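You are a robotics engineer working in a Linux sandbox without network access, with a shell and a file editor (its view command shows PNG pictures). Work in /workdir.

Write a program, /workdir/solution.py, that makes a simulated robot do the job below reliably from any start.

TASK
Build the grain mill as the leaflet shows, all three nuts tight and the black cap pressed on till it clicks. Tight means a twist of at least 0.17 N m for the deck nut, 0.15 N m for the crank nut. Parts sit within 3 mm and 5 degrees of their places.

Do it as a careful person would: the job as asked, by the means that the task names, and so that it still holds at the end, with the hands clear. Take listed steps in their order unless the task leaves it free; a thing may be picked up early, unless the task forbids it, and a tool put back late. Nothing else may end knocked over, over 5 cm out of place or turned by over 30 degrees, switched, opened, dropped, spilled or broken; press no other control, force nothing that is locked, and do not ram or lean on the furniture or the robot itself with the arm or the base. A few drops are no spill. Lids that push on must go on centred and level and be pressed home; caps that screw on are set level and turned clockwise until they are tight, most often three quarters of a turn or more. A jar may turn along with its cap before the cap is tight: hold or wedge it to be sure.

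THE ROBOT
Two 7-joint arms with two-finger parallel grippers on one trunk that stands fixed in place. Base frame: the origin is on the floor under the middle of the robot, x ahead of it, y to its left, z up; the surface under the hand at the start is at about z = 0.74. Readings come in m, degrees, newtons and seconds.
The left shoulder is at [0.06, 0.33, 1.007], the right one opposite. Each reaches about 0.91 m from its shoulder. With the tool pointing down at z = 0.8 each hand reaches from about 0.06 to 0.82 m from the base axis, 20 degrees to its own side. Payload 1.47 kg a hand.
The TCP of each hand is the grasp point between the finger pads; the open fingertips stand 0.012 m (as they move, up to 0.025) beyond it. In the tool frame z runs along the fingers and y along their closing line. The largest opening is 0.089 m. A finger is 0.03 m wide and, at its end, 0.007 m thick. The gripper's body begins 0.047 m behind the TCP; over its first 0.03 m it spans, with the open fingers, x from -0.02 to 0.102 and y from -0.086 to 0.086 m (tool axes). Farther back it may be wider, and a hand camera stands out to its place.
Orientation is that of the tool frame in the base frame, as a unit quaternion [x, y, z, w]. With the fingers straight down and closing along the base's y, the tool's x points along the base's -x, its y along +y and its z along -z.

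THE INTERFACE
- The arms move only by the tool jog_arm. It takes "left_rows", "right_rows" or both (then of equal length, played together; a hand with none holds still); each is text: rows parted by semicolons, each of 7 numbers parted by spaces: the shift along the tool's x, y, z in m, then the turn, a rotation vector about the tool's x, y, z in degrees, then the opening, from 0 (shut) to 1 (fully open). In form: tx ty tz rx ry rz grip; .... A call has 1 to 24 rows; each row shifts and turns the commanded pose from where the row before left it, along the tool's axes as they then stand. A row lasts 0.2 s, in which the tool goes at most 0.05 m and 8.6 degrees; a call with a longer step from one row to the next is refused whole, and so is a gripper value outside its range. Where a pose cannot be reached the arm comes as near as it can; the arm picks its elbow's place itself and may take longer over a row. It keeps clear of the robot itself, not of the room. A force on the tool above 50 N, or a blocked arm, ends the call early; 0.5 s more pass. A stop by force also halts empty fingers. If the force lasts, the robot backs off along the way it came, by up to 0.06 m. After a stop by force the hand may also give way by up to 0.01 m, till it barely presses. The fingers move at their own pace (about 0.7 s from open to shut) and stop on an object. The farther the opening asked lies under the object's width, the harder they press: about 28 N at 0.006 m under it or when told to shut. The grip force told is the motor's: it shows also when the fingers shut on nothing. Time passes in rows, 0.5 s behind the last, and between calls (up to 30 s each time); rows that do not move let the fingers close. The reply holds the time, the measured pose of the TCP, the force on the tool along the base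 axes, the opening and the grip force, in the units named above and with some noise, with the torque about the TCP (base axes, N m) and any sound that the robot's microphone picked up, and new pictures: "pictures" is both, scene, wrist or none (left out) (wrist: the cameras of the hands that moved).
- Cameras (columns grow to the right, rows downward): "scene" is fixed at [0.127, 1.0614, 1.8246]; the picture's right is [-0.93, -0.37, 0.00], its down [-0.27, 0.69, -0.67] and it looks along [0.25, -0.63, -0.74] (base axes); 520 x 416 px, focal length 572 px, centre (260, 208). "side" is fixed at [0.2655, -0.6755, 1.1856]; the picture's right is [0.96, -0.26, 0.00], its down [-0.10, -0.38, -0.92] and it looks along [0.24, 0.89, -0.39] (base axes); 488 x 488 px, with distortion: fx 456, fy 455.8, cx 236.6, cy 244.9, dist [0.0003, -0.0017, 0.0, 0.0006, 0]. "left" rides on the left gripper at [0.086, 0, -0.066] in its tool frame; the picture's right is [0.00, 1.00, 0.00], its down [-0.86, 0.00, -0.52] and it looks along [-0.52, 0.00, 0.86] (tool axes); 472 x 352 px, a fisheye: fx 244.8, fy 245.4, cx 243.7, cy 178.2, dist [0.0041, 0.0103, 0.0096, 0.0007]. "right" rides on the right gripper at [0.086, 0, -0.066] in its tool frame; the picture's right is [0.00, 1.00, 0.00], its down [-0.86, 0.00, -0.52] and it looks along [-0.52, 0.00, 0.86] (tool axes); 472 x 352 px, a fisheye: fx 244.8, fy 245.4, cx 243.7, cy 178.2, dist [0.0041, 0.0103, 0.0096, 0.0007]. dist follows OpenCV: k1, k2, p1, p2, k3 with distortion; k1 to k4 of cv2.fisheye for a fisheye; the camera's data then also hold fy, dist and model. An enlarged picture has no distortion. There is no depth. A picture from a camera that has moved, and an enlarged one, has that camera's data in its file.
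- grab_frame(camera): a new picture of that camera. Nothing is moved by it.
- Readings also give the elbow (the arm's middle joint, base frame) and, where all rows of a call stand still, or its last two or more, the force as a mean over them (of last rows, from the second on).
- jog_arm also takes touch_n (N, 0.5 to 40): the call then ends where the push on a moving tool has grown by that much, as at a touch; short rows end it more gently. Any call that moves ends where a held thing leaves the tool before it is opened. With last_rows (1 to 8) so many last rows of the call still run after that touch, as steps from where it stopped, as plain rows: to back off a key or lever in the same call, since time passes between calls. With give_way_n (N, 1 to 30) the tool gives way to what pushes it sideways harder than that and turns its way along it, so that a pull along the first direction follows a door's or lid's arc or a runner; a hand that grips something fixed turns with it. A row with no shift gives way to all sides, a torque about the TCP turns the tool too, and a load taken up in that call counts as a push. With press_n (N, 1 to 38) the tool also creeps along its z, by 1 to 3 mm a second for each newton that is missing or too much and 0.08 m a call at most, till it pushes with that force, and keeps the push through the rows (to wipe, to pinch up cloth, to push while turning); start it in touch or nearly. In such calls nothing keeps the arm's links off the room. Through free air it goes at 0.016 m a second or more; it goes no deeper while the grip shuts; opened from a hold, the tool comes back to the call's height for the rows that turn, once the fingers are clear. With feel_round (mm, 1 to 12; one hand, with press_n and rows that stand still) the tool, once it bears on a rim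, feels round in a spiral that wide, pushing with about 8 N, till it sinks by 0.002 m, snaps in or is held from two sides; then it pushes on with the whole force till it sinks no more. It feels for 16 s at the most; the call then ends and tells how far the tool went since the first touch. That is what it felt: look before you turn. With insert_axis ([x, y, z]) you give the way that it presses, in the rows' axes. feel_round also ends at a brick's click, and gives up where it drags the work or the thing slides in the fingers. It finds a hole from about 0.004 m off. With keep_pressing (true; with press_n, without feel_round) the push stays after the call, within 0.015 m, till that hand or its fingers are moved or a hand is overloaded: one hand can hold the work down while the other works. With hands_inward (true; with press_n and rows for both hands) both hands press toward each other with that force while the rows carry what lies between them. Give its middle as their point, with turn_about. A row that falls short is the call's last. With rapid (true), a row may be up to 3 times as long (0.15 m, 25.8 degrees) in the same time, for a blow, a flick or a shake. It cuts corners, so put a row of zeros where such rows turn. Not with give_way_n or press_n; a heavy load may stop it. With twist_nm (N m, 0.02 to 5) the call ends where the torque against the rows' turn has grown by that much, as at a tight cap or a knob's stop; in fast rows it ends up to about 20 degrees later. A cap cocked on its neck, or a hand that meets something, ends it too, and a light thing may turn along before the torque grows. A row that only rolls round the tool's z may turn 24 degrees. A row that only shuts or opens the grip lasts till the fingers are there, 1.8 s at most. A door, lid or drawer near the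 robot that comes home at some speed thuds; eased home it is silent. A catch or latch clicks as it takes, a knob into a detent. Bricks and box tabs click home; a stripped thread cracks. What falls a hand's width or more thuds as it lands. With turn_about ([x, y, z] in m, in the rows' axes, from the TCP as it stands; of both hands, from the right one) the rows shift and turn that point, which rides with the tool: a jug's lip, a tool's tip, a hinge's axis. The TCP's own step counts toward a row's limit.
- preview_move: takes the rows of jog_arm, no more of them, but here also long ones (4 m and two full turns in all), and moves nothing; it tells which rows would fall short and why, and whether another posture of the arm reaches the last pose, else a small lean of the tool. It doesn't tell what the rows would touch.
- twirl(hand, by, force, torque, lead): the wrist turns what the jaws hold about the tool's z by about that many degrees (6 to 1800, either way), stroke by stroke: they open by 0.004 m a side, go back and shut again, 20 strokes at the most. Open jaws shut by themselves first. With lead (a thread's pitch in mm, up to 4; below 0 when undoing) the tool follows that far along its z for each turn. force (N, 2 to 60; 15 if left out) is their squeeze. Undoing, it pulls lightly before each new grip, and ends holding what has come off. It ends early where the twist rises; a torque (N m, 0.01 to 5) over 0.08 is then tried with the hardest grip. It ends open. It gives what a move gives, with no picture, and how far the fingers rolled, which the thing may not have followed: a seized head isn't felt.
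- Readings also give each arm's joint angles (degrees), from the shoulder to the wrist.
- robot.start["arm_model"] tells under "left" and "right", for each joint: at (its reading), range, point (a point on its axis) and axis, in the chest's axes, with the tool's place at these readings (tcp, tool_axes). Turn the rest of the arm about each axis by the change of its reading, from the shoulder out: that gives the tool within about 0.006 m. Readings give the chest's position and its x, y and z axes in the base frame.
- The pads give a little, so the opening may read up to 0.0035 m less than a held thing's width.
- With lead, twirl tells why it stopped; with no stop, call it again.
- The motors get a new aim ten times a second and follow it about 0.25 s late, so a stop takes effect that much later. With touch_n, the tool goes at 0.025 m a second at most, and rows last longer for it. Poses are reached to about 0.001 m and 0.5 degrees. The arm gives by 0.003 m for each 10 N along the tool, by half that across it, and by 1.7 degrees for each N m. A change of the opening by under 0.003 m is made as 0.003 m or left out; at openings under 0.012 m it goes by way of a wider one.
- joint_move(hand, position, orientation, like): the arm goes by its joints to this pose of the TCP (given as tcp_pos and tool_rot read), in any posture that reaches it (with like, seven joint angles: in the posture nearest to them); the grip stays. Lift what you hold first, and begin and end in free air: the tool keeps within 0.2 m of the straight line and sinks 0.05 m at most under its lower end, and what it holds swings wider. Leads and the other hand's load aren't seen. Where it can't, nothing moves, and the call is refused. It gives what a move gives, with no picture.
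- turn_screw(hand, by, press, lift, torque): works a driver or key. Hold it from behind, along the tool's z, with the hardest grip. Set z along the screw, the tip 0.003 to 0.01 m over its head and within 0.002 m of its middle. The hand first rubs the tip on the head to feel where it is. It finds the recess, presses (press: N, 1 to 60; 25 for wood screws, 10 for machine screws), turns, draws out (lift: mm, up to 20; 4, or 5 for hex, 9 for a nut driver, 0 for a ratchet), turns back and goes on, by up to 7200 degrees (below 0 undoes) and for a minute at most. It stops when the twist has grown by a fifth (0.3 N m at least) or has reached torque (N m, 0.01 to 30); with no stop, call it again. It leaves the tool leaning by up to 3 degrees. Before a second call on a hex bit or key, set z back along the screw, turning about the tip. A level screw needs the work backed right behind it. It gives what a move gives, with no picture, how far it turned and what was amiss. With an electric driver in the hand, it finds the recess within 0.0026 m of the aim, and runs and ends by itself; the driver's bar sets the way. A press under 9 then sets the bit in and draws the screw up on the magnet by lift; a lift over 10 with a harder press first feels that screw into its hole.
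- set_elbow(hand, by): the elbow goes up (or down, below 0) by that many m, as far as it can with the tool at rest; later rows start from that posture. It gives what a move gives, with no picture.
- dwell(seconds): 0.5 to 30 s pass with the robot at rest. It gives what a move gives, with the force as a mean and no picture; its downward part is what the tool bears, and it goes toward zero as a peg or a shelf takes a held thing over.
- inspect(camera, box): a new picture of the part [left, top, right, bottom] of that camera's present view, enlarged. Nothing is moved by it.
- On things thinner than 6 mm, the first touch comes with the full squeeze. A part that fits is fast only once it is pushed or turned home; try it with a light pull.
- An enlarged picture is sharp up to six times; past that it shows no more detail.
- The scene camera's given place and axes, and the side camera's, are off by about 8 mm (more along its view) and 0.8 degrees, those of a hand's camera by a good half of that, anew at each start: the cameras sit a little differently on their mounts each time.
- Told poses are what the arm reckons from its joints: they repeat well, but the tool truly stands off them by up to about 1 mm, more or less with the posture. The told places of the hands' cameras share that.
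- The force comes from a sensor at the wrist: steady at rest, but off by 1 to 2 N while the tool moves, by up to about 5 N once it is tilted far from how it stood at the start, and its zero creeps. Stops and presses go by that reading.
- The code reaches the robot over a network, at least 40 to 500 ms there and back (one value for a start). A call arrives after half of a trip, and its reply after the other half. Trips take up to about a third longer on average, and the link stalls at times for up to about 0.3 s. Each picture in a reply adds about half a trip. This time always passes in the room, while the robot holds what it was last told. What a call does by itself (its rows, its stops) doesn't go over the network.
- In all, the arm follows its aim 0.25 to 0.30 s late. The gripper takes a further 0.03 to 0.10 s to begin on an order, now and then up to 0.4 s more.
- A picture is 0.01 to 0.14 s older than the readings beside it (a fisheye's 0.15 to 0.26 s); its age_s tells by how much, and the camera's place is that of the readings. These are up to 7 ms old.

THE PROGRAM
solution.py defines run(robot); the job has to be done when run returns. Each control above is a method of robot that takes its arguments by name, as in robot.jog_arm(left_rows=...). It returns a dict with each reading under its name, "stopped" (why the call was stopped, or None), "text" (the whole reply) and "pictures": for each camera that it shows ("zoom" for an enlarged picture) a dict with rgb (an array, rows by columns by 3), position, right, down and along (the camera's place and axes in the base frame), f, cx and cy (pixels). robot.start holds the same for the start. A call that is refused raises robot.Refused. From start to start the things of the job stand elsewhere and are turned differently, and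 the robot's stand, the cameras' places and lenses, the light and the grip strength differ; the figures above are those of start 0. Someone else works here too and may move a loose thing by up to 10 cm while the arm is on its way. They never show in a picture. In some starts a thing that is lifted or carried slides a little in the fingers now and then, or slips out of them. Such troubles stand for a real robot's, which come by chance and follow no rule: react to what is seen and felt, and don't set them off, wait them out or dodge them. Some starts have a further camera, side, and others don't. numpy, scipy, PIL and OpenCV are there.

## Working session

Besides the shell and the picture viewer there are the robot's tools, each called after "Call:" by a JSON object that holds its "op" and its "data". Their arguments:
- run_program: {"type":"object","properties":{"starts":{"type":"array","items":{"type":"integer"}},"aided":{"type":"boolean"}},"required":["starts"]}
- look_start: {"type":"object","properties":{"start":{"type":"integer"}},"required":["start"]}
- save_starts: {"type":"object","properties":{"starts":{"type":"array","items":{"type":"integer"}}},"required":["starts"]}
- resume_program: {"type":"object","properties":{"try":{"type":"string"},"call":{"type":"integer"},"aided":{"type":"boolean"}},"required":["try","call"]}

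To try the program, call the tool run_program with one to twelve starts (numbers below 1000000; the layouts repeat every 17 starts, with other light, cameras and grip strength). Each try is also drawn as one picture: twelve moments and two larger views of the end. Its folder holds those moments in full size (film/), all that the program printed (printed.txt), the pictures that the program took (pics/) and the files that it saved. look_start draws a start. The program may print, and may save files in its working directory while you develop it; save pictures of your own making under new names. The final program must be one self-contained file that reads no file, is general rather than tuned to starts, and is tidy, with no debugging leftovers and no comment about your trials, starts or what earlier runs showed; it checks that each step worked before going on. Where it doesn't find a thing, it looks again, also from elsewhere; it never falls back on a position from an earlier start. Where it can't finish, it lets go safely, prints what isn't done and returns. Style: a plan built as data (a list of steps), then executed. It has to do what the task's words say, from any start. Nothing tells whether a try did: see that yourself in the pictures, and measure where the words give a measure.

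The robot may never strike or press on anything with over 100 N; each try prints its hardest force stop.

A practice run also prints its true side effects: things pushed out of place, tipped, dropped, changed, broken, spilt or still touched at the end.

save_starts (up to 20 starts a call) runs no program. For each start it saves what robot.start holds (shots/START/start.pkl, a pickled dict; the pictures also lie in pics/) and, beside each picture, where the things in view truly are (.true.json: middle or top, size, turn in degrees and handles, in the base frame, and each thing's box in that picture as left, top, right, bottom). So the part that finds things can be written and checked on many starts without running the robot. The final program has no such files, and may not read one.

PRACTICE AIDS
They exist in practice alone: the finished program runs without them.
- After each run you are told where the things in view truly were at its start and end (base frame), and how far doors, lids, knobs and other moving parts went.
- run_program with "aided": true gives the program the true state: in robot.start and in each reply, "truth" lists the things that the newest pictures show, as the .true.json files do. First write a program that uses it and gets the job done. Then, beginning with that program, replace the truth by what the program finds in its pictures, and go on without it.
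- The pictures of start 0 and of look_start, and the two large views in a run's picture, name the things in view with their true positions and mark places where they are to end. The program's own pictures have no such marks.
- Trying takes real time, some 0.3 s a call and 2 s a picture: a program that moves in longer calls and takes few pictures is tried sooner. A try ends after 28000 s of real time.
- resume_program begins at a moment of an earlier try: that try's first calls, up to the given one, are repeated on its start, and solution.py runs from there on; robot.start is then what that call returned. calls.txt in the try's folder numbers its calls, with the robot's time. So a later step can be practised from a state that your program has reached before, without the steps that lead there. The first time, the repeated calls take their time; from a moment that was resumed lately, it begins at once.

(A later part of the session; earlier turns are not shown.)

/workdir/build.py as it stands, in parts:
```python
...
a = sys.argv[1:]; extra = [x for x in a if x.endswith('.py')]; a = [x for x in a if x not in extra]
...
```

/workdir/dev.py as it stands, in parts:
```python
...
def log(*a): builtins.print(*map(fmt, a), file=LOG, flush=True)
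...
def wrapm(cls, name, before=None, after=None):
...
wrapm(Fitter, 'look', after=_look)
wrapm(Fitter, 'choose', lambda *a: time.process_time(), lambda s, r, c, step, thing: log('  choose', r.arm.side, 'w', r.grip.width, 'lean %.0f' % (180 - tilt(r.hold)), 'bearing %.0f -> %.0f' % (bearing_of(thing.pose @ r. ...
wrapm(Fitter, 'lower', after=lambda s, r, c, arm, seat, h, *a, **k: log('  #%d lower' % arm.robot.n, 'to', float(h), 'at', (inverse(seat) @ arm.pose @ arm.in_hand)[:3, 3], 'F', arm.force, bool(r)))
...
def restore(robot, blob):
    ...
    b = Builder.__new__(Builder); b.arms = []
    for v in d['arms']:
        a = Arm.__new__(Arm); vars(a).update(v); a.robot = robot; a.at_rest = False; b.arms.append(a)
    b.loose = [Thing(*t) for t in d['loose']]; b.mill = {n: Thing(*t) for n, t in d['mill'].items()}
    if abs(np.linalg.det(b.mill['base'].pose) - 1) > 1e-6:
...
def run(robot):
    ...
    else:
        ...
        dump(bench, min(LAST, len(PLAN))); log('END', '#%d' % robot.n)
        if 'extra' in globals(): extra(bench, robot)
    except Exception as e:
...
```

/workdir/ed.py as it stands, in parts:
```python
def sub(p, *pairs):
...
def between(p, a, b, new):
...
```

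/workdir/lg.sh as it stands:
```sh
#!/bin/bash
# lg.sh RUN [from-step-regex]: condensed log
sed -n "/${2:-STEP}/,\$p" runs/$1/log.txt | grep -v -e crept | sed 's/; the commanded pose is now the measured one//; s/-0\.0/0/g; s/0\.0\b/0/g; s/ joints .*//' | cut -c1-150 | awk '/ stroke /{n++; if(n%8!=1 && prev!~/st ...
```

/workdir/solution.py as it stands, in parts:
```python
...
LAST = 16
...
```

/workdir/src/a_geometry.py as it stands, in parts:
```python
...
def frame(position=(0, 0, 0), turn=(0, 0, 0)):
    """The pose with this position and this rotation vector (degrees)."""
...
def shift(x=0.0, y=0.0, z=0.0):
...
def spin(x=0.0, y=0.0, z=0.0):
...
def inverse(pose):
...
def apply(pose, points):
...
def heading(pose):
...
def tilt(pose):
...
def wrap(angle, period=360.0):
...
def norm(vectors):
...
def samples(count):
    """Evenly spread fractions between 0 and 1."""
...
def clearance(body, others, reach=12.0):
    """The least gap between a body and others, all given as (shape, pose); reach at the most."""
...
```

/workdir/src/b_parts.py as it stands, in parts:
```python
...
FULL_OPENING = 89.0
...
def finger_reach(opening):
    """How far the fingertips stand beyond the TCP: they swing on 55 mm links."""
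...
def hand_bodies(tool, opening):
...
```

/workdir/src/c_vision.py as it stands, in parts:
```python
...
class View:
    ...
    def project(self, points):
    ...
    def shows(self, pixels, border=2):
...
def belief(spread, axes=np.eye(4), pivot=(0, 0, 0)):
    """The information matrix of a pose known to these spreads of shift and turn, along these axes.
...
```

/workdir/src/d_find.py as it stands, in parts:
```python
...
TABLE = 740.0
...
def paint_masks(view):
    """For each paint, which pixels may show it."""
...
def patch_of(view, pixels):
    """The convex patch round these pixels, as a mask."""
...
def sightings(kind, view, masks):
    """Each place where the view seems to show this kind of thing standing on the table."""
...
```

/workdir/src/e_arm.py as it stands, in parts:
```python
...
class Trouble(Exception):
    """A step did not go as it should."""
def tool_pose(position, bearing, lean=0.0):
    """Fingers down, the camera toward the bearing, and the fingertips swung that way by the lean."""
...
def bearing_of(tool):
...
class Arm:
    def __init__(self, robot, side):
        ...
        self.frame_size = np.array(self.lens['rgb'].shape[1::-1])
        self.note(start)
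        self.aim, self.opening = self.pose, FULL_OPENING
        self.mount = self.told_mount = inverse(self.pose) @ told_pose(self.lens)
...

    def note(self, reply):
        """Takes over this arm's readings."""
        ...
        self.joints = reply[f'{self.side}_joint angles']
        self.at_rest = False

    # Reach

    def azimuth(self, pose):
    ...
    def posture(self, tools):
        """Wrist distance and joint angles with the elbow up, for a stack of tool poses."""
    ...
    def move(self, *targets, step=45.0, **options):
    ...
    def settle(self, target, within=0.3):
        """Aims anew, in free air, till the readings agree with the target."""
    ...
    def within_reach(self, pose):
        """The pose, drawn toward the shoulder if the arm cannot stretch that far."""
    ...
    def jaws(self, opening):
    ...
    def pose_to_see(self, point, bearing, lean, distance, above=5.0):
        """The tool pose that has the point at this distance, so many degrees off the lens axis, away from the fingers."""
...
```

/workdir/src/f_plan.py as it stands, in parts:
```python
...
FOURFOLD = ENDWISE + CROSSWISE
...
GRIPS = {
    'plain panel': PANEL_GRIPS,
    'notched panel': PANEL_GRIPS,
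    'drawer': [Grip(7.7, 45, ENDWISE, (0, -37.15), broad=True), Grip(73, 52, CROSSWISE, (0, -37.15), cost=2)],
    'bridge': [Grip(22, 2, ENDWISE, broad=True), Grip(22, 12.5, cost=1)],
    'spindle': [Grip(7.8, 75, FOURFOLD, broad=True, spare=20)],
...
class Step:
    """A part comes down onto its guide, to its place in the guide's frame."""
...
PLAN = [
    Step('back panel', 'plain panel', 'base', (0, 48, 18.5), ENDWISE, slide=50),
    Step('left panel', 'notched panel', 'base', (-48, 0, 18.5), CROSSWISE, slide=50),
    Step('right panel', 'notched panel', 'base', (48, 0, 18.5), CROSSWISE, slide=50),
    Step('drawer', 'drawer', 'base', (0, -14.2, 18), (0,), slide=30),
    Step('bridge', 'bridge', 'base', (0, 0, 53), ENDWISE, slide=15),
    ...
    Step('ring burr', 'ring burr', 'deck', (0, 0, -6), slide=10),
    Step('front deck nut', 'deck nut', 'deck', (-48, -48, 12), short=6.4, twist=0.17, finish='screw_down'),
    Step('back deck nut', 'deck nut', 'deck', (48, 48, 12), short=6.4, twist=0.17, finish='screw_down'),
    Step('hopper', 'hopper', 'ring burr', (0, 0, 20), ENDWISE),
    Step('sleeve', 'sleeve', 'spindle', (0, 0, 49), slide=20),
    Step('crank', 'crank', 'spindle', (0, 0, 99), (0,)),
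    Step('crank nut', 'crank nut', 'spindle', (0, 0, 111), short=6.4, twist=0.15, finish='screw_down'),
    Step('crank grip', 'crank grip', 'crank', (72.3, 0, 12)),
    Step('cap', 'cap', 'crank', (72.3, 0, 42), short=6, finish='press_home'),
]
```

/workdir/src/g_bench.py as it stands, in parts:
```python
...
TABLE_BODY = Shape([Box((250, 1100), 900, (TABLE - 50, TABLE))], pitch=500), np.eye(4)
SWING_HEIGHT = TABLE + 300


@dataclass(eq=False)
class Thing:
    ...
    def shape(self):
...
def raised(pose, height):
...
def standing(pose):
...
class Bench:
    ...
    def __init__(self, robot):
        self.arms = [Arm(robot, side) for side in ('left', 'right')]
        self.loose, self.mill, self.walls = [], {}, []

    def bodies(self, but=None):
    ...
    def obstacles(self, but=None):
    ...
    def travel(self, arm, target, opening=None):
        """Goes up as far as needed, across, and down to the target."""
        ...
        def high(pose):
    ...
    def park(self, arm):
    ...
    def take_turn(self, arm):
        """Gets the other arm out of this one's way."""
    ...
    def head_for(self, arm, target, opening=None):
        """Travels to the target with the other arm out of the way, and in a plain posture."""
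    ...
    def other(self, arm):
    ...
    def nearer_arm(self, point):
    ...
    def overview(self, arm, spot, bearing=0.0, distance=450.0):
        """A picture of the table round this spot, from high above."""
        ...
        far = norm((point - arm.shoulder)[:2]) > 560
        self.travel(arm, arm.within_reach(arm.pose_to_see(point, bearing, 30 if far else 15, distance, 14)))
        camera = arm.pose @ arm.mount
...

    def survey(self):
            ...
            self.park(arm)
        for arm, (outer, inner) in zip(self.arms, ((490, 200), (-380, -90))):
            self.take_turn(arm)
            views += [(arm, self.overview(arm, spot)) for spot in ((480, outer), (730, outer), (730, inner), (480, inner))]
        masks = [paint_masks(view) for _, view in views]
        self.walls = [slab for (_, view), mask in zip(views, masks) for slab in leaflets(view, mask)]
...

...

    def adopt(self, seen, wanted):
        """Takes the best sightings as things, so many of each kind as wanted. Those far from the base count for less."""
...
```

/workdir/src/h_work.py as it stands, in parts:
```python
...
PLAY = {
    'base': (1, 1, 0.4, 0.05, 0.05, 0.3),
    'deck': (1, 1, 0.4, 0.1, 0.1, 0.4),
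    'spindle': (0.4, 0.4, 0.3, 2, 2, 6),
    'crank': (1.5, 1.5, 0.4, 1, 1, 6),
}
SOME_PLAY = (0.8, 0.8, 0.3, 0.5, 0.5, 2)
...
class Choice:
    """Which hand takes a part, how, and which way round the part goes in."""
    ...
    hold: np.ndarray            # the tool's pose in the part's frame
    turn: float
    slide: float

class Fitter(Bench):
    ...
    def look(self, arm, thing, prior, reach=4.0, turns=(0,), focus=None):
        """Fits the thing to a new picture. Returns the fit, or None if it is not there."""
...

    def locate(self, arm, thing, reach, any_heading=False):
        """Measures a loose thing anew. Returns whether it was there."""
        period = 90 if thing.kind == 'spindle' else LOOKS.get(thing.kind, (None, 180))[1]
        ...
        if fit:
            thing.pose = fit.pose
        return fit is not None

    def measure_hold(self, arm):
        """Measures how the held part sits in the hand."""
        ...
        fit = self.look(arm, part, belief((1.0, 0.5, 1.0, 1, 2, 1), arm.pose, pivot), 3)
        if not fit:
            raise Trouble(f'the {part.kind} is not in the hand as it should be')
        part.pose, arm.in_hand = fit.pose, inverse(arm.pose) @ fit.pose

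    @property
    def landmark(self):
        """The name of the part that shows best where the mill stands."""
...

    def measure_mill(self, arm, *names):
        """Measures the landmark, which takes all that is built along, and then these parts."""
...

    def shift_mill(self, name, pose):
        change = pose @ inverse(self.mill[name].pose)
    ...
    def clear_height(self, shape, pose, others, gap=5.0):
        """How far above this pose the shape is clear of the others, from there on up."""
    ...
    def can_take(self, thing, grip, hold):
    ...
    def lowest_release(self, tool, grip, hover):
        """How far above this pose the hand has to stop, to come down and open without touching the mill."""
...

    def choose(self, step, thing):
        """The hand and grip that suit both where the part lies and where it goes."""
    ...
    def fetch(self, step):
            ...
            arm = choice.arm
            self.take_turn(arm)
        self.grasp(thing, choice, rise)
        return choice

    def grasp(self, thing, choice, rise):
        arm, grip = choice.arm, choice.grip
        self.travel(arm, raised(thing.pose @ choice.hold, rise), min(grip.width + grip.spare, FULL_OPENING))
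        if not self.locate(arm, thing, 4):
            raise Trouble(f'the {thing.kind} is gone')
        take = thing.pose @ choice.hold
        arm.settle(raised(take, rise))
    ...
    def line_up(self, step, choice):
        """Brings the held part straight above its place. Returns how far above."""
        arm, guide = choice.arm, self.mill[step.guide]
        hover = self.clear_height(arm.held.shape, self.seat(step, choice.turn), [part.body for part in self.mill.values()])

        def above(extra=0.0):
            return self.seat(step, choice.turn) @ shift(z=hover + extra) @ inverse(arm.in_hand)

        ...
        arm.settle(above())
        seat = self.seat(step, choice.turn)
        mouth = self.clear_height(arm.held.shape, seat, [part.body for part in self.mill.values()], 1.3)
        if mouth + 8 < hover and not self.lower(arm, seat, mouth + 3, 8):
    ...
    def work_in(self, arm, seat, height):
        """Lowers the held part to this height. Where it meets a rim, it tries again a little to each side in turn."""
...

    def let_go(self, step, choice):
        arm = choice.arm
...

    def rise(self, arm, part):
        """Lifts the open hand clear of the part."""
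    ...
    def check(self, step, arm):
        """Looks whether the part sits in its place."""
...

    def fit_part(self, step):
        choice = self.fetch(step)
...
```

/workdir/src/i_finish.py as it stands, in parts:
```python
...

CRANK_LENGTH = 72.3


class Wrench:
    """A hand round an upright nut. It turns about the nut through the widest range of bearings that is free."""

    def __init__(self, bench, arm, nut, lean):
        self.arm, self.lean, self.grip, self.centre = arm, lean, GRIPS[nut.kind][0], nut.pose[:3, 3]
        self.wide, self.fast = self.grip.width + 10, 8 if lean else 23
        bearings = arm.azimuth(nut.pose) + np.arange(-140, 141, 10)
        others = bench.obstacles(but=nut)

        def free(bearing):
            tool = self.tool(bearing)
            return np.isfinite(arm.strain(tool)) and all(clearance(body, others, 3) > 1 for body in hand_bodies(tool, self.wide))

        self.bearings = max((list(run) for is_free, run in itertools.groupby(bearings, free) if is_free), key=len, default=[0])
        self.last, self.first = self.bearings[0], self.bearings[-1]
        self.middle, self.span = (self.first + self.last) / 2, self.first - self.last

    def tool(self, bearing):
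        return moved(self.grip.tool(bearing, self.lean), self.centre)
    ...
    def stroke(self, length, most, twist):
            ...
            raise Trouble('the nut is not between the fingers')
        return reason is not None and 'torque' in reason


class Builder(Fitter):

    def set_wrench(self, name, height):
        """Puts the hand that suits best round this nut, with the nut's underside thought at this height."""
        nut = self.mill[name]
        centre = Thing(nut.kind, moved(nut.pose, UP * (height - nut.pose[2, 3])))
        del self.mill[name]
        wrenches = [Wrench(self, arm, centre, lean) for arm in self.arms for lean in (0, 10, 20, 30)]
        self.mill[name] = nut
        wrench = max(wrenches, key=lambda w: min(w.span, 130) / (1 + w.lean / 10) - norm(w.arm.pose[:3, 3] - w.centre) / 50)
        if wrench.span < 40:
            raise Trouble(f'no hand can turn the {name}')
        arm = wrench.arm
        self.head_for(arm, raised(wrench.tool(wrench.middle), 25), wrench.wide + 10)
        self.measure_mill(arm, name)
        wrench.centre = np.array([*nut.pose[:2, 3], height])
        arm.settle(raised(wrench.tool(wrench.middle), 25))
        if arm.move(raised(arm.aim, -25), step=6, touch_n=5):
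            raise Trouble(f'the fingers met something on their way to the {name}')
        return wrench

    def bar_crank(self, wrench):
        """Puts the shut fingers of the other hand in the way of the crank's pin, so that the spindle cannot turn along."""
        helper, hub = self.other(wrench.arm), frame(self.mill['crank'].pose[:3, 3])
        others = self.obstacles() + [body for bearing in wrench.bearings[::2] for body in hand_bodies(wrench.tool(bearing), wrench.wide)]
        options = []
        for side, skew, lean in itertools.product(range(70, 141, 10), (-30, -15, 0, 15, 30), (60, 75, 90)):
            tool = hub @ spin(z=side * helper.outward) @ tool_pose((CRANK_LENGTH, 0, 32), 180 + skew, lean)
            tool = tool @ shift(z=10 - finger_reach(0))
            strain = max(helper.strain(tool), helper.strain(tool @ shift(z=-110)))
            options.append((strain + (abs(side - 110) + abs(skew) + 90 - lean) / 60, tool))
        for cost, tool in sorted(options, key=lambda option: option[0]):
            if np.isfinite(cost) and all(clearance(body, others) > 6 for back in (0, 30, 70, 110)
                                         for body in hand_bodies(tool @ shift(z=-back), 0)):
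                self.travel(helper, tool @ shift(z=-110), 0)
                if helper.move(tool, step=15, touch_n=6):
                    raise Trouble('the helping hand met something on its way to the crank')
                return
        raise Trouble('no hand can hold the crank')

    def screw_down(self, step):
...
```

```bash
cd /workdir
python - <<'EOF'
from ed import *
between('src/i_finish.py', "class Builder(Fitter):", None, '''class Builder(Fitter):

    @property
    def helper(self):
        """The arm that holds the crank while the other tightens its nut."""
        return self.other(self.nearer_arm(self.mill['base'].middle))

    def turns(self, step):
        """The crank goes on pointing to the helper's side."""
        if step.kind != 'crank':
            return step.turns
        return [min(step.turns, key=lambda turn: abs(wrap(heading(self.seat(step, turn)) - 110 * self.helper.outward)))]

    def set_wrench(self, step, arms):
        """Puts the hand that suits best round the step's nut."""
        nut, seat = self.mill[step.name], self.seat(step, 0)
        others = self.obstacles(but=nut)
        wrench = max((Wrench(arm, Thing(nut.kind, seat), lean, others) for arm in arms for lean in (0, 10, 20, 30)),
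                     key=lambda w: min(w.span, 130) / (1 + w.lean / 10) - norm(w.arm.pose[:3, 3] - w.centre) / 50)
        if wrench.span < 40:
            raise Trouble(f'no hand can turn the {step.name}')
        arm = wrench.arm
        self.head_for(arm, raised(wrench.tool(wrench.middle), 25), wrench.wide + 10)
        self.measure_mill(arm, step.name, *{'crank'} & set(self.mill))
        wrench.centre = np.array([*nut.pose[:2, 3], seat[2, 3]])
        arm.settle(raised(wrench.tool(wrench.middle), 25))
        if arm.move(raised(arm.aim, -25), step=6, touch_n=5):
            raise Trouble(f'the fingers met something on their way to the {step.name}')
        return wrench

    def fork_crank(self, wrench):
        """Puts the helper's fingers loosely round the crank's pin, so that the spindle cannot turn along."""
        helper, crank = self.helper, self.mill['crank']
        hub = frame(crank.pose[:3, 3], (0, 0, heading(crank.pose)))
        others = self.obstacles() + [body for b in wrench.bearings[::2] for body in hand_bodies(wrench.tool(b), wrench.wide)]
        options = []
        for skew, lean in itertools.product(range(-45, 46, 15), (60, 75, 90)):
            tool = hub @ tool_pose((CRANK_LENGTH, 0, 33), 180 + skew, lean) @ shift(z=12 - finger_reach(FORK))
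            aslant = wrap(bearing_of(tool) + 70 * helper.outward)
            strain = max(helper.strain(tool), helper.strain(tool @ shift(z=-FORK_RUN)))
            options.append((strain + (abs(aslant) / 2 + abs(skew) + 90 - lean) / 60, tool))
        for cost, tool in sorted(options, key=lambda option: option[0]):
            if np.isfinite(cost) and all(clearance(body, others) > 3 for back in np.linspace(0, FORK_RUN, 5)
                                         for body in hand_bodies(tool @ shift(z=-back), 36)):
                self.travel(helper, tool @ shift(z=-FORK_RUN), 36)
                if helper.move(tool, step=15, touch_n=6):
                    raise Trouble('the helping hand met something on its way to the crank')
                return helper.jaws(FORK)
        raise Trouble('no hand can hold the crank')

    def tighten_deck_nut(self, step):
        wrench = self.set_wrench(step, self.arms)
        wrench.run_down(step.short)
        wrench.tighten(step.twist)
        self.leave_nut(step, wrench)

    def tighten_crank_nut(self, step):
        wrench = self.set_wrench(step, [self.other(self.helper)])
        self.fork_crank(wrench)
        wrench.run_down(step.short)
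        wrench.ease_off()
        wrench.tighten(step.twist)
        self.helper.jaws(36)
        self.helper.move(self.helper.aim @ shift(z=-FORK_RUN), step=15)
        self.park(self.helper)
        self.leave_nut(step, wrench)

    def leave_nut(self, step, wrench):
        nut = self.mill[step.name]
        nut.pose = self.seat(step, 0)
        wrench.arm.jaws(wrench.wide)
        self.rise(wrench.arm, nut)
        self.check(step, wrench.arm)

    def press_cap(self, step):
        """Presses on the cap with the shut fingertips, harder each time, till it clicks."""
        cap = self.mill[step.name]
        top = apply(cap.pose, (0, 0, cap.shape.high[2]))

        def tool(arm, lean):
            return tool_pose(top, arm.azimuth(cap.pose), lean) @ shift(x=12 * (lean > 0), z=-finger_reach(0))

        arm, lean = min(itertools.product(self.arms, (0, 10, 20, 30)), key=lambda way: way[1] / 10
                        + way[0].strain(raised(tool(*way), 10)) + norm(way[0].pose[:3, 3] - top) / 1000)
        self.head_for(arm, raised(tool(arm, lean), 35), 50)
        self.measure_mill(arm, 'crank', step.name)
        top = apply(cap.pose, (0, 0, cap.shape.high[2]))
        arm.jaws(0)
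        arm.settle(raised(tool(arm, lean), 6))
        for force in (12, 18, 25):
            if not any(hand.clicked for hand in self.arms):
                arm.move(raised(arm.aim, -30), step=1.5, touch_n=force)
                arm.move(raised(tool(arm, lean), 6), step=4)
        arm.move(raised(arm.aim, 30))
        if not any(hand.clicked for hand in self.arms):
            raise Trouble('the cap does not click')

    def point_crank(self, step):
        """Turns the spindle by its nut till the crank points as on the leaflet."""
        crank = self.mill['crank']
        wrench = self.set_wrench(step, self.arms)
        for _ in range(8):
            off = wrap(heading(crank.pose) - heading(self.mill['base'].pose))
            if abs(off) < 2:
                break
            turn = np.clip(off, -wrench.span, wrench.span)
            wrench.turn(wrench.middle + turn / 2, wrench.fast, wrench.wide)
            wrench.turn(wrench.middle - turn / 2, 5, 0)
            wrench.arm.jaws(wrench.wide)
            hub = frame(crank.pose[:3, 3])
            for name in ('crank', 'crank grip', 'cap'):
                self.mill[name].pose = hub @ spin(z=-turn) @ inverse(hub) @ self.mill[name].pose
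            wrench.turn(wrench.middle, wrench.fast, wrench.wide)
            self.measure_part(wrench.arm, 'crank')
        self.rise(wrench.arm, self.mill[step.name])
''')
between('src/i_finish.py', "CRANK_LENGTH = 72.3", "    def tool(self, bearing):", '''CRANK_LENGTH = 72.3
FORK, FORK_RUN = 12.0, 100.0    # the opening round the crank's pin, and the straight way in to it


class Wrench:
    """A hand round an upright nut. It turns about the nut through the widest range of bearings that is free."""

    def __init__(self, arm, nut, lean, others):
        self.arm, self.lean, self.grip, self.centre = arm, lean, GRIPS[nut.kind][0], nut.pose[:3, 3]
        self.wide, self.fast = self.grip.width + 10, 8 if lean else 23

        def free(bearing):
            tool = self.tool(bearing)
            return np.isfinite(arm.strain(tool)) and all(clearance(body, others, 3) > 1 for body in hand_bodies(tool, self.wide))

        runs = itertools.groupby(arm.azimuth(nut.pose) + np.arange(-140, 141, 10), free)
        self.bearings = max((list(run) for is_free, run in runs if is_free), key=len, default=[0])
        self.last, self.first = self.bearings[0], self.bearings[-1]
        self.middle, self.span = (self.first + self.last) / 2, self.first - self.last

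''')
sub('src/i_finish.py', '''        return reason is not None and 'torque' in reason
''', '''        return reason is not None and 'torque' in reason

    def run_down(self, turns):
        """Spins the nut down its thread till it is snug."""
        for _ in range(math.ceil(360 * (turns + 4) / self.span)):
            if self.stroke(360, self.fast, 0.1) and self.stroke(92, 4, 0.08):
                return
        raise Trouble('the nut does not get snug')

    def ease_off(self, angle=130.0):
        """Undoes the snug nut a little. That draws the spindle's square back from the corners of the crank's hole."""
        count = math.ceil(angle / self.span)
        for _ in range(count):
            self.turn(self.last, self.fast, self.wide)
            self.turn(self.last + angle / count, 6, 0)

    def tighten(self, twist):
        """Turns till the wrist feels well over this twist, or at least a little over it where the fingers slip first."""
        for spare in (0.07, 0.07, 0.07, 0.03, 0.02):
            if self.stroke(115, 5, twist + spare) and self.stroke(46, 2, twist + spare):
                return
        raise Trouble('the nut does not get tight')
''')
sub('src/f_plan.py', "short=6.4, twist=0.17, finish='screw_down'),\n    Step('back", "short=6.4, twist=0.17, finish='tighten_deck_nut'),\n    Step('back",
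 "short=6.4, twist=0.17, finish='screw_down'", "short=6.4, twist=0.17, finish='tighten_deck_nut'",
 "twist=0.15, finish='screw_down'", "twist=0.15, finish='tighten_crank_nut'", "short=6, finish='press_home'", "short=2, finish='press_cap'",
 "(0, 0, 99), (0,))", "(0, 0, 99), FOURFOLD)")
sub('src/e_arm.py', """        self.note(start)
""", """        self.clicked = False
        self.note(start)
""", """        self.at_rest = False

    # Reach""", """        self.at_rest = False
        self.clicked |= any(word in str(reply.get('heard')) for word in ('snap', 'click'))

    # Reach""")
between('src/h_work.py', "    def measure_mill(", "    def shift_mill(", '''    def measure_part(self, arm, name):
        """Measures a part of the mill. The landmark takes all the others along."""
        part = self.mill[name]
        turns = (0, -6, 6, -12, 12) if name in ('spindle', 'crank') else (0,)
        fit = self.look(arm, part, belief(PLAY.get(name, SOME_PLAY)), 4, turns)
        if not fit:
            raise Trouble(f'the {name} is not where it should be')
        if name == self.landmark:
            self.shift_mill(name, fit.pose)
        part.pose = fit.pose

    def measure_mill(self, arm, *names):
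        self.shift_mill('base', standing(self.mill['base'].pose))
        for name in dict.fromkeys((self.landmark, *names)):
            self.measure_part(arm, name)

''')
between('src/h_work.py', "    def choose(self, step, thing):", "    def grasp(", '''    def choose(self, thing, seats, slide=0.0):
        """The hand and grip that suit both where the part lies and one of the seats, or None."""
        seats = np.array(seats)
        hover = self.clear_height(thing.shape, seats[0], [part.body for part in self.mill.values()])
        options = []
        for arm, grip in itertools.product(self.arms, GRIPS[thing.kind]):
            for lean in grip.leans:
                holds = np.array([grip.tool(bearing, lean) for bearing in grip.bearings])
                takes, puts = thing.pose @ holds, seats[:, None] @ holds
                costs = np.maximum(arm.strain(takes), arm.strain(raised(takes, 40))) + grip.cost + lean / 60 \\
                    + np.maximum(arm.strain(puts), arm.strain(raised(puts, hover))) \\
                    + np.maximum(-arm.outward * thing.pose[1, 3] - 50, 0) / 200 \\
                    + (np.abs(arm.posture(takes)[1][6]) + np.abs(arm.posture(puts)[1][6])) / 600
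                options += [(costs[t, b], arm, grip, holds[b], t) for t, b in np.argwhere(np.isfinite(costs))]
        best, best_cost, known = None, np.inf, {}
        for cost, arm, grip, hold, t in sorted(options, key=lambda option: option[0]):
            if cost >= best_cost:
                break
            take, put = ('take', *np.round(hold, 2).flat), ('put', *np.round(seats[t] @ hold, 2).flat)
            if take not in known:
                known[take] = self.can_take(thing, grip, hold)
            if known[take] and put not in known:
                known[put] = self.lowest_release(seats[t] @ hold, grip, hover)
            if known[take] and known[put] <= slide and cost + known[put] / 25 < best_cost:
                best, best_cost = Choice(arm, grip, hold, t, known[put]), cost + known[put] / 25
        return best

    def turns(self, step):
        return step.turns

    def seats(self, step):
        return [self.seat(step, turn) for turn in self.turns(step)]

    # Fetching

    def fetch(self, thing, seats, slide=0.0):
        """Takes the thing up in a way that suits one of the seats. Returns the choice."""
        choice = self.choose(thing, seats, slide)
        rise = max(apply(thing.pose, thing.shape.corners)[:, 2].max() - thing.pose[2, 3] - choice.grip.low, 0) + 8
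        lookout = choice.arm.within_reach(raised(thing.pose @ choice.hold, rise + 15) @ shift(z=-50))
        self.head_for(choice.arm, lookout, FULL_OPENING)
        self.locate(choice.arm, thing, 8, any_heading=True)
        if thing.kind in ('spindle', 'cone burr'):
            choice = self.choose(thing, seats, slide)
            if not choice:
                raise Trouble(f'no hand can take the {thing.kind} as it stands')
        self.grasp(thing, choice, rise)
        return choice

    def relay(self, step, thing):
        """Sets the thing down on a bare spot from which a hand can take it to its place."""
        spots = sorted(itertools.product(range(380, 600, 30), range(-240, 241, 30)), key=lambda s: math.hypot(s[0] - 450, s[1] / 2))
        arm = self.nearer_arm(thing.middle)
        view = self.overview(arm, (480, 0))
        bare = paint_masks(view)['table']
        self.loose.remove(thing)
        for spot in spots:
            ring = view.project([(*spot, TABLE)] + [(spot[0] + r * math.cos(a), spot[1] + r * math.sin(a), TABLE)
                                                    for r in [thing.shape.radius + 35] for a in 2 * np.pi * samples(16)])
            if not view.shows(ring).all() or bare[patch_of(view, ring) > 0].mean() < 0.97:
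                continue
            seats = [frame((*spot, TABLE), (0, 0, turn)) for turn in range(0, 360, 45)]
            seats = [seat for seat in seats if self.choose(Thing(thing.kind, seat), self.seats(step), step.slide)]
            if seats and self.choose(thing, seats):
                break
        else:
            raise Trouble(f'no hand can take the {thing.kind} to its place')
        self.loose.append(thing)
        choice = self.fetch(thing, seats)
        self.set_down(choice.arm, seats[choice.seat])

    def set_down(self, arm, seat):
        """Puts the held thing on the table, or back into its stand."""
        thing = arm.held
        above = seat @ shift(z=self.clear_height(thing.shape, seat, self.bodies()) + 10) @ inverse(arm.in_hand)
        self.travel(arm, above)
        arm.settle(above)
        self.work_in(arm, seat, 0)
        thing.pose = seat
        self.release(arm)
        self.loose.append(thing)
        self.rise(arm, thing)

''')
sub('src/h_work.py', '''    def locate(self, arm, thing, reach, any_heading=False):
        """Measures a loose thing anew. Returns whether it was there."""''', '''    def locate(self, arm, thing, reach, any_heading=False):
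        """Measures a loose thing anew. If it is gone, it is sought."""''',
'''        if fit:
            thing.pose = fit.pose
        return fit is not None
''', '''        if not fit:
            self.loose.remove(thing)
            self.lost[thing.kind] = thing.middle
            raise Trouble(f'the {thing.kind} is no longer where it was')
        thing.pose = fit.pose
''',
'''        self.travel(arm, raised(thing.pose @ choice.hold, rise), min(grip.width + grip.spare, FULL_OPENING))
        if not self.locate(arm, thing, 4):
            raise Trouble(f'the {thing.kind} is gone')
''', '''        self.take_turn(arm)
        self.travel(arm, raised(thing.pose @ choice.hold, rise), min(grip.width + grip.spare, FULL_OPENING))
        self.locate(arm, thing, 4)
''', "    turn: float\n    slide: float", "    seat: int                   # which of the seats offered\n    slide: float",
'''        arm, guide = choice.arm, self.mill[step.guide]
        hover = self.clear_height(arm.held.shape, self.seat(step, choice.turn), [part.body for part in self.mill.values()])

        def above(extra=0.0):
            return self.seat(step, choice.turn) @ shift''', '''        arm, guide = choice.arm, self.mill[step.guide]
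        hover = self.clear_height(arm.held.shape, self.seats(step)[choice.seat], [part.body for part in self.mill.values()])

        def above(extra=0.0):
            return self.seats(step)[choice.seat] @ shift''',
"        seat = self.seat(step, choice.turn)\n        mouth", "        seat = self.seats(step)[choice.seat]\n        mouth")
between('src/h_work.py', "    def let_go(", "    def rise(", '''    def release(self, arm):
        arm.jaws(arm.width + 7)
        arm.held = None

''')
between('src/h_work.py', "    def fit_part(", None, '''    def place(self, step):
        """Fetches the step's part and puts it in its place."""
        if not any(thing.kind == step.kind for thing in self.loose):
            self.search(step.kind)
        things = sorted((thing for thing in self.loose if thing.kind == step.kind), key=lambda thing: thing.pose[0, 3])
        thing = next((thing for thing in things if self.choose(thing, self.seats(step), step.slide)), None)
        if not thing:
            thing = things[0]
            self.relay(step, thing)
        choice = self.fetch(thing, self.seats(step), step.slide)
        self.line_up(step, choice)
        self.work_in(choice.arm, self.seats(step)[choice.seat], choice.slide + step.short)
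        self.release(choice.arm)
        thing.pose = self.seats(step)[0] @ shift(z=step.short)
        self.mill[step.name] = thing
        self.rise(choice.arm, thing)
        self.check(step, choice.arm)

    def fit_part(self, step):
        for attempt in range(3):
            try:
                self.place(step)
                break
            except Trouble as trouble:
                print(f'{step.name}: {trouble}')
                if 'no longer' not in str(trouble) or attempt == 2:
                    raise
        if step.finish:
            getattr(self, step.finish)(step)
''')
sub('src/g_bench.py', "self.loose, self.mill, self.walls = [], {}, []", "self.loose, self.mill, self.walls, self.lost = [], {}, [], {}",
"        self.travel(arm, arm.within_reach(arm.pose_to_see(point, bearing, 30 if far else 15, distance, 14)))",
"        self.head_for(arm, arm.within_reach(arm.pose_to_see(point, bearing, 30 if far else 15, distance, 14)), FULL_OPENING)",
"""        for arm, (outer, inner) in zip(self.arms, ((490, 200), (-380, -90))):
            self.take_turn(arm)
            views += [(arm, self.overview(arm, spot)) for spot in ((480, outer), (730, outer), (730, inner), (480, inner))]
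""", """        for spot in TABLE_SPOTS:
            arm = self.nearer_arm(spot)
            views.append((arm, self.overview(arm, spot)))
""", "SWING_HEIGHT = TABLE + 300\n", "SWING_HEIGHT = TABLE + 300\nTABLE_SPOTS = [(480, 490), (730, 490), (730, 200), (480, 200), (480, -380), (730, -380), (730, -90), (480, -90)]\n",
"    def adopt(self, seen, wanted):", '''    def search(self, kind):
        """Looks for a thing of this kind: where it was last, if it was seen at all, and then all over the table."""
        last = self.lost.get(kind, self.mill['base'].middle)[:2]
        for spot in [last] + sorted(TABLE_SPOTS, key=lambda spot: norm(spot - last)):
            view = self.overview(self.nearer_arm(spot), spot)
            self.adopt(sightings(kind, view, paint_masks(view)), {kind: 1})
            if any(thing.kind == kind for thing in self.loose):
                return
        raise Trouble(f'the {kind} is nowhere to be seen')

    def adopt(self, seen, wanted):''')
sub('dev.py', """lambda s, r, c, step, thing: log('  choose', r.arm.side, 'w', r.grip.width, 'lean %.0f' % (180 - tilt(r.hold)), 'bearing %.0f -> %.0f' % (bearing_of(thing.pose @ r.hold), bearing_of(s.seat(step, r.turn) @ r.hold)), 'slide', r.slide, '%.1fs' % (time.process_time() - c)))""",
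"""lambda s, r, c, thing, seats, *a: None)
wrapm(Fitter, 'grasp', lambda s, thing, r, rise: log('  choose', r.arm.side, 'w', r.grip.width, 'lean %.0f' % (180 - tilt(r.hold)), 'bearing %.0f' % bearing_of(thing.pose @ r.hold), 'slide', r.slide, 'at', thing.pose))
wrapm(Bench, 'search', lambda s, kind: log('SEARCH', kind))
wrapm(Fitter, 'relay', lambda s, step, thing: log('RELAY', thing.kind))""",
"b.mill = {n: Thing(*t) for n, t in d['mill'].items()}", "b.mill = {n: Thing(*t) for n, t in d['mill'].items()}; b.lost = {}",
"a.at_rest = False;", "a.at_rest = False; a.clicked = False;",
"        if 'extra' in globals()", "        if LAST > 18: bench.point_crank(PLAN[15]); [bench.park(a) for a in bench.arms]; log('DONE', '#%d' % robot.n)\n        if 'extra' in globals()")
EOF
sed -i 's/^    def screw_down.*//' src/i_finish.py; python build.py 19 030_start0 15
```

```text
resume at call 718
```

Call:
{"op": "resume_program", "data": {"try": "030_start0", "call": 718}}

```text
start 0: the program ran to its end; ended at 1313 s after 173 calls; force stops 0; side effects: none; picture: runs/038_start0/film.png
truly, at the start (base frame, m): mill base middle [0.616, 0.151, 0.798], turned -87.0 degrees; notched side panel middle [0.671, 0.506, 0.783], turned -103.0 degrees; plain back panel middle [0.706, 0.497, 0.783], turned -103.0 degrees; notched side panel middle [0.741, 0.489, 0.783], turned -103.0 degrees; meal drawer middle [0.607, 0.352, 0.776], turned -90.0 degrees; spindle bridge middle [0.431, 0.245, 0.75], turned 53.0 degrees; square spindle middle [0.666, 0.027, 0.806], turned -73.0 degrees; gap ring middle [0.563, -0.106, 0.743], turned 7.0 degrees; cone burr middle [0.431, -0.184, 0.75], turned 45.0 degrees; bearing sleeve middle [0.658, -0.203, 0.765],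 turned -119.0 degrees; mill deck middle [0.482, 0.528, 0.754], turned 148.0 degrees; ring burr middle [0.575, 0.008, 0.753], turned 25.0 degrees; copper hopper middle [0.702, -0.088, 0.762], turned -90.0 degrees; mill crank middle [0.558, -0.166, 0.766], turned 24.0 degrees; crank grip middle [0.462, -0.007, 0.755], turned -6.0 degrees; deck nut middle [0.506, 0.171, 0.746], turned -40.0 degrees
truly, at the end (base frame, m): mill base middle [0.616, 0.151, 0.798], turned -87.0 degrees; notched side panel middle [0.615, 0.199, 0.795], turned -177.0 degrees; plain back panel middle [0.664, 0.154, 0.795], turned 92.0 degrees; notched side panel middle [0.619, 0.103, 0.795], turned -177.0 degrees; meal drawer middle [0.602, 0.149, 0.794], turned -87.0 degrees; spindle bridge middle [0.617, 0.152, 0.803], turned -87.0 degrees; square spindle middle [0.617, 0.15, 0.857], turned -91.0 degrees; cone burr middle [0.617, 0.151, 0.834], turned 93.0 degrees; bearing sleeve middle [0.617, 0.15, 0.87], turned -15.0 degrees; mill deck middle [0.616, 0.151, 0.839], turned -87.0 degrees; ring burr middle [0.616, 0.151, 0.84], turned 45.0 degrees; copper hopper middle [0.617, 0.15, 0.869], turned -90.0 degrees; mill crank middle [0.619, 0.113, 0.92], turned -86.0 degrees; crank grip middle [0.621, 0.077, 0.919], turned 10.0 degrees; deck nut middle [0.667, 0.105, 0.851], turned -43.0 degrees; deck nut middle [0.566, 0.196, 0.851], turned -21.0 degrees
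```

```bash
cd /workdir && ./lg.sh 038_start0 '#75[0-9]' | grep -v -e settle -e jaws -e 'look l deck'; ls runs/038_start0 | head -3
```

```text
  #750 look l crank nut sup 0.62 len 280 d [-0.2 0.2 -0.5 0 -0.5 0]
  #754 look l crank nut sup 0.63 len 261 d [-0.1 0.2 -0.5 -0.1 -0.7 0]
  #755 look l crank sup 0.63 len 472 d [-0.6 -0.4 -0.4 6.5 0.6 0.6]
  #765 stroke 14 b -158 F [-0.4 -0.3 -0.3] T [14.0 -2.0 1.0] w 24.80 j7 -117.20
   #779 jog_arm stopped in row 14 (left hand): the torque grew by the amount asked
  #779 stroke 14 b -151 F [0 -1.1 0.3] T [24.0 4.0 0] w 25.50 j7 -111.70
   #781 jog_arm stopped in row 4 (left hand): the torque grew by the amount asked
  #781 stroke 24 b 116 F [0 -1.2 0.2] T [20 -4.0 -1.0] w 25.50 j7 138.90
   #787 jog_arm stopped in row 11 (left hand): the torque grew by the amount asked
  #787 stroke 24 b 78 F [0.4 -0.5 0.3] T [10 -12.0 4.0] w 24.80 j7 102.00
   #789 jog_arm stopped in row 7 (left hand): the torque grew by the amount asked
  #789 stroke 24 b 113 F [0.3 -0.3 0.8] T [12.0 -3.0 4.0] w 24.80 j7 134.50
  #799 look l crank nut sup 0.62 len 280 d [1.0 -0.6 0.1 0.8 0.4 0]
STEP 16 crank grip #799 cpu 5
  #803 look l crank grip sup 0.64 len 208 d [0 -0.5 0.4 0 0 0]
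  choose left w 25 lean 0 bearing -45 slide 0 at <462.1 -6.9 740.4|0 0>
  #806 look l crank grip sup 0.66 len 231 d [-0.2 -0.3 0.2 0 0 0]
  #815 look l crank grip* sup 0.65 len 209 d [-0.6 -0.6 -0.1 -0.1 -0.1 0]
  #819 look l crank sup 0.58 len 389 d [0.6 -0.7 -0.6 -4.3 0.1 -5.7]
  #822 look l crank grip* sup 0.65 len 196 d [0 0 0 0 0 0]
  #826 lower to -6.00 at [0.4 -1.5 -0.3] F [-0.3 -1.5 1.8] True
  #832 look l crank grip sup 0.62 len 209 d [0.8 -0.3 0.3 -0.1 -0.8 -0.4]
STEP 17 cap #832 cpu 7
  #835 look l cap sup 0.72 len 128 d [-0.4 -0.4 -0.1 0 0 0]
  choose left w 16 lean 0 bearing 15 slide 0 at <455.6 408.1 739.9|0 0>
  #838 look l cap sup 0.71 len 127 d [-0.2 -0.2 0.1 0 0 -0.1]
  #844 look l cap* sup 0.64 len 127 d [0 -0.3 0.3 0.1 -0.2 0]
  #848 look l crank sup 0.58 len 336 d [-0.3 -0.6 0.2 -0.3 -1.2 1.1]
  #851 look l cap* sup 0.65 len 113 d [0.1 -0.1 0.1 -0.1 0.2 0]
  #855 lower to 2.00 at [0.4 -0.5 2.3] F [-0.1 -0.8 0.9] False
  #861 look l cap sup 0.69 len 127 d [0 -0.5 -0.5 0 0 0]
  #865 look l crank sup 0.63 len 254 d [0 -0.3 -0.2 0.1 -0.7 0]
  #866 look l cap sup 0.71 len 127 d [0 -0.8 -0.1 0 0 0]
   #871 jog_arm heard: snap
END #873
  #877 look l crank nut sup 0.59 len 263 d [-0.7 -2.3 -0.2 0.4 -0.2 0]
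  #878 look l crank sup 0.64 len 234 d [-0.7 -0.6 -0.2 0.9 -0.9 0]
  #888 look l crank sup 0.61 len 235 d [0.1 0 -0.2 0.2 -0.4 -0.2]
DONE #891
calls.txt
film
film.png
```

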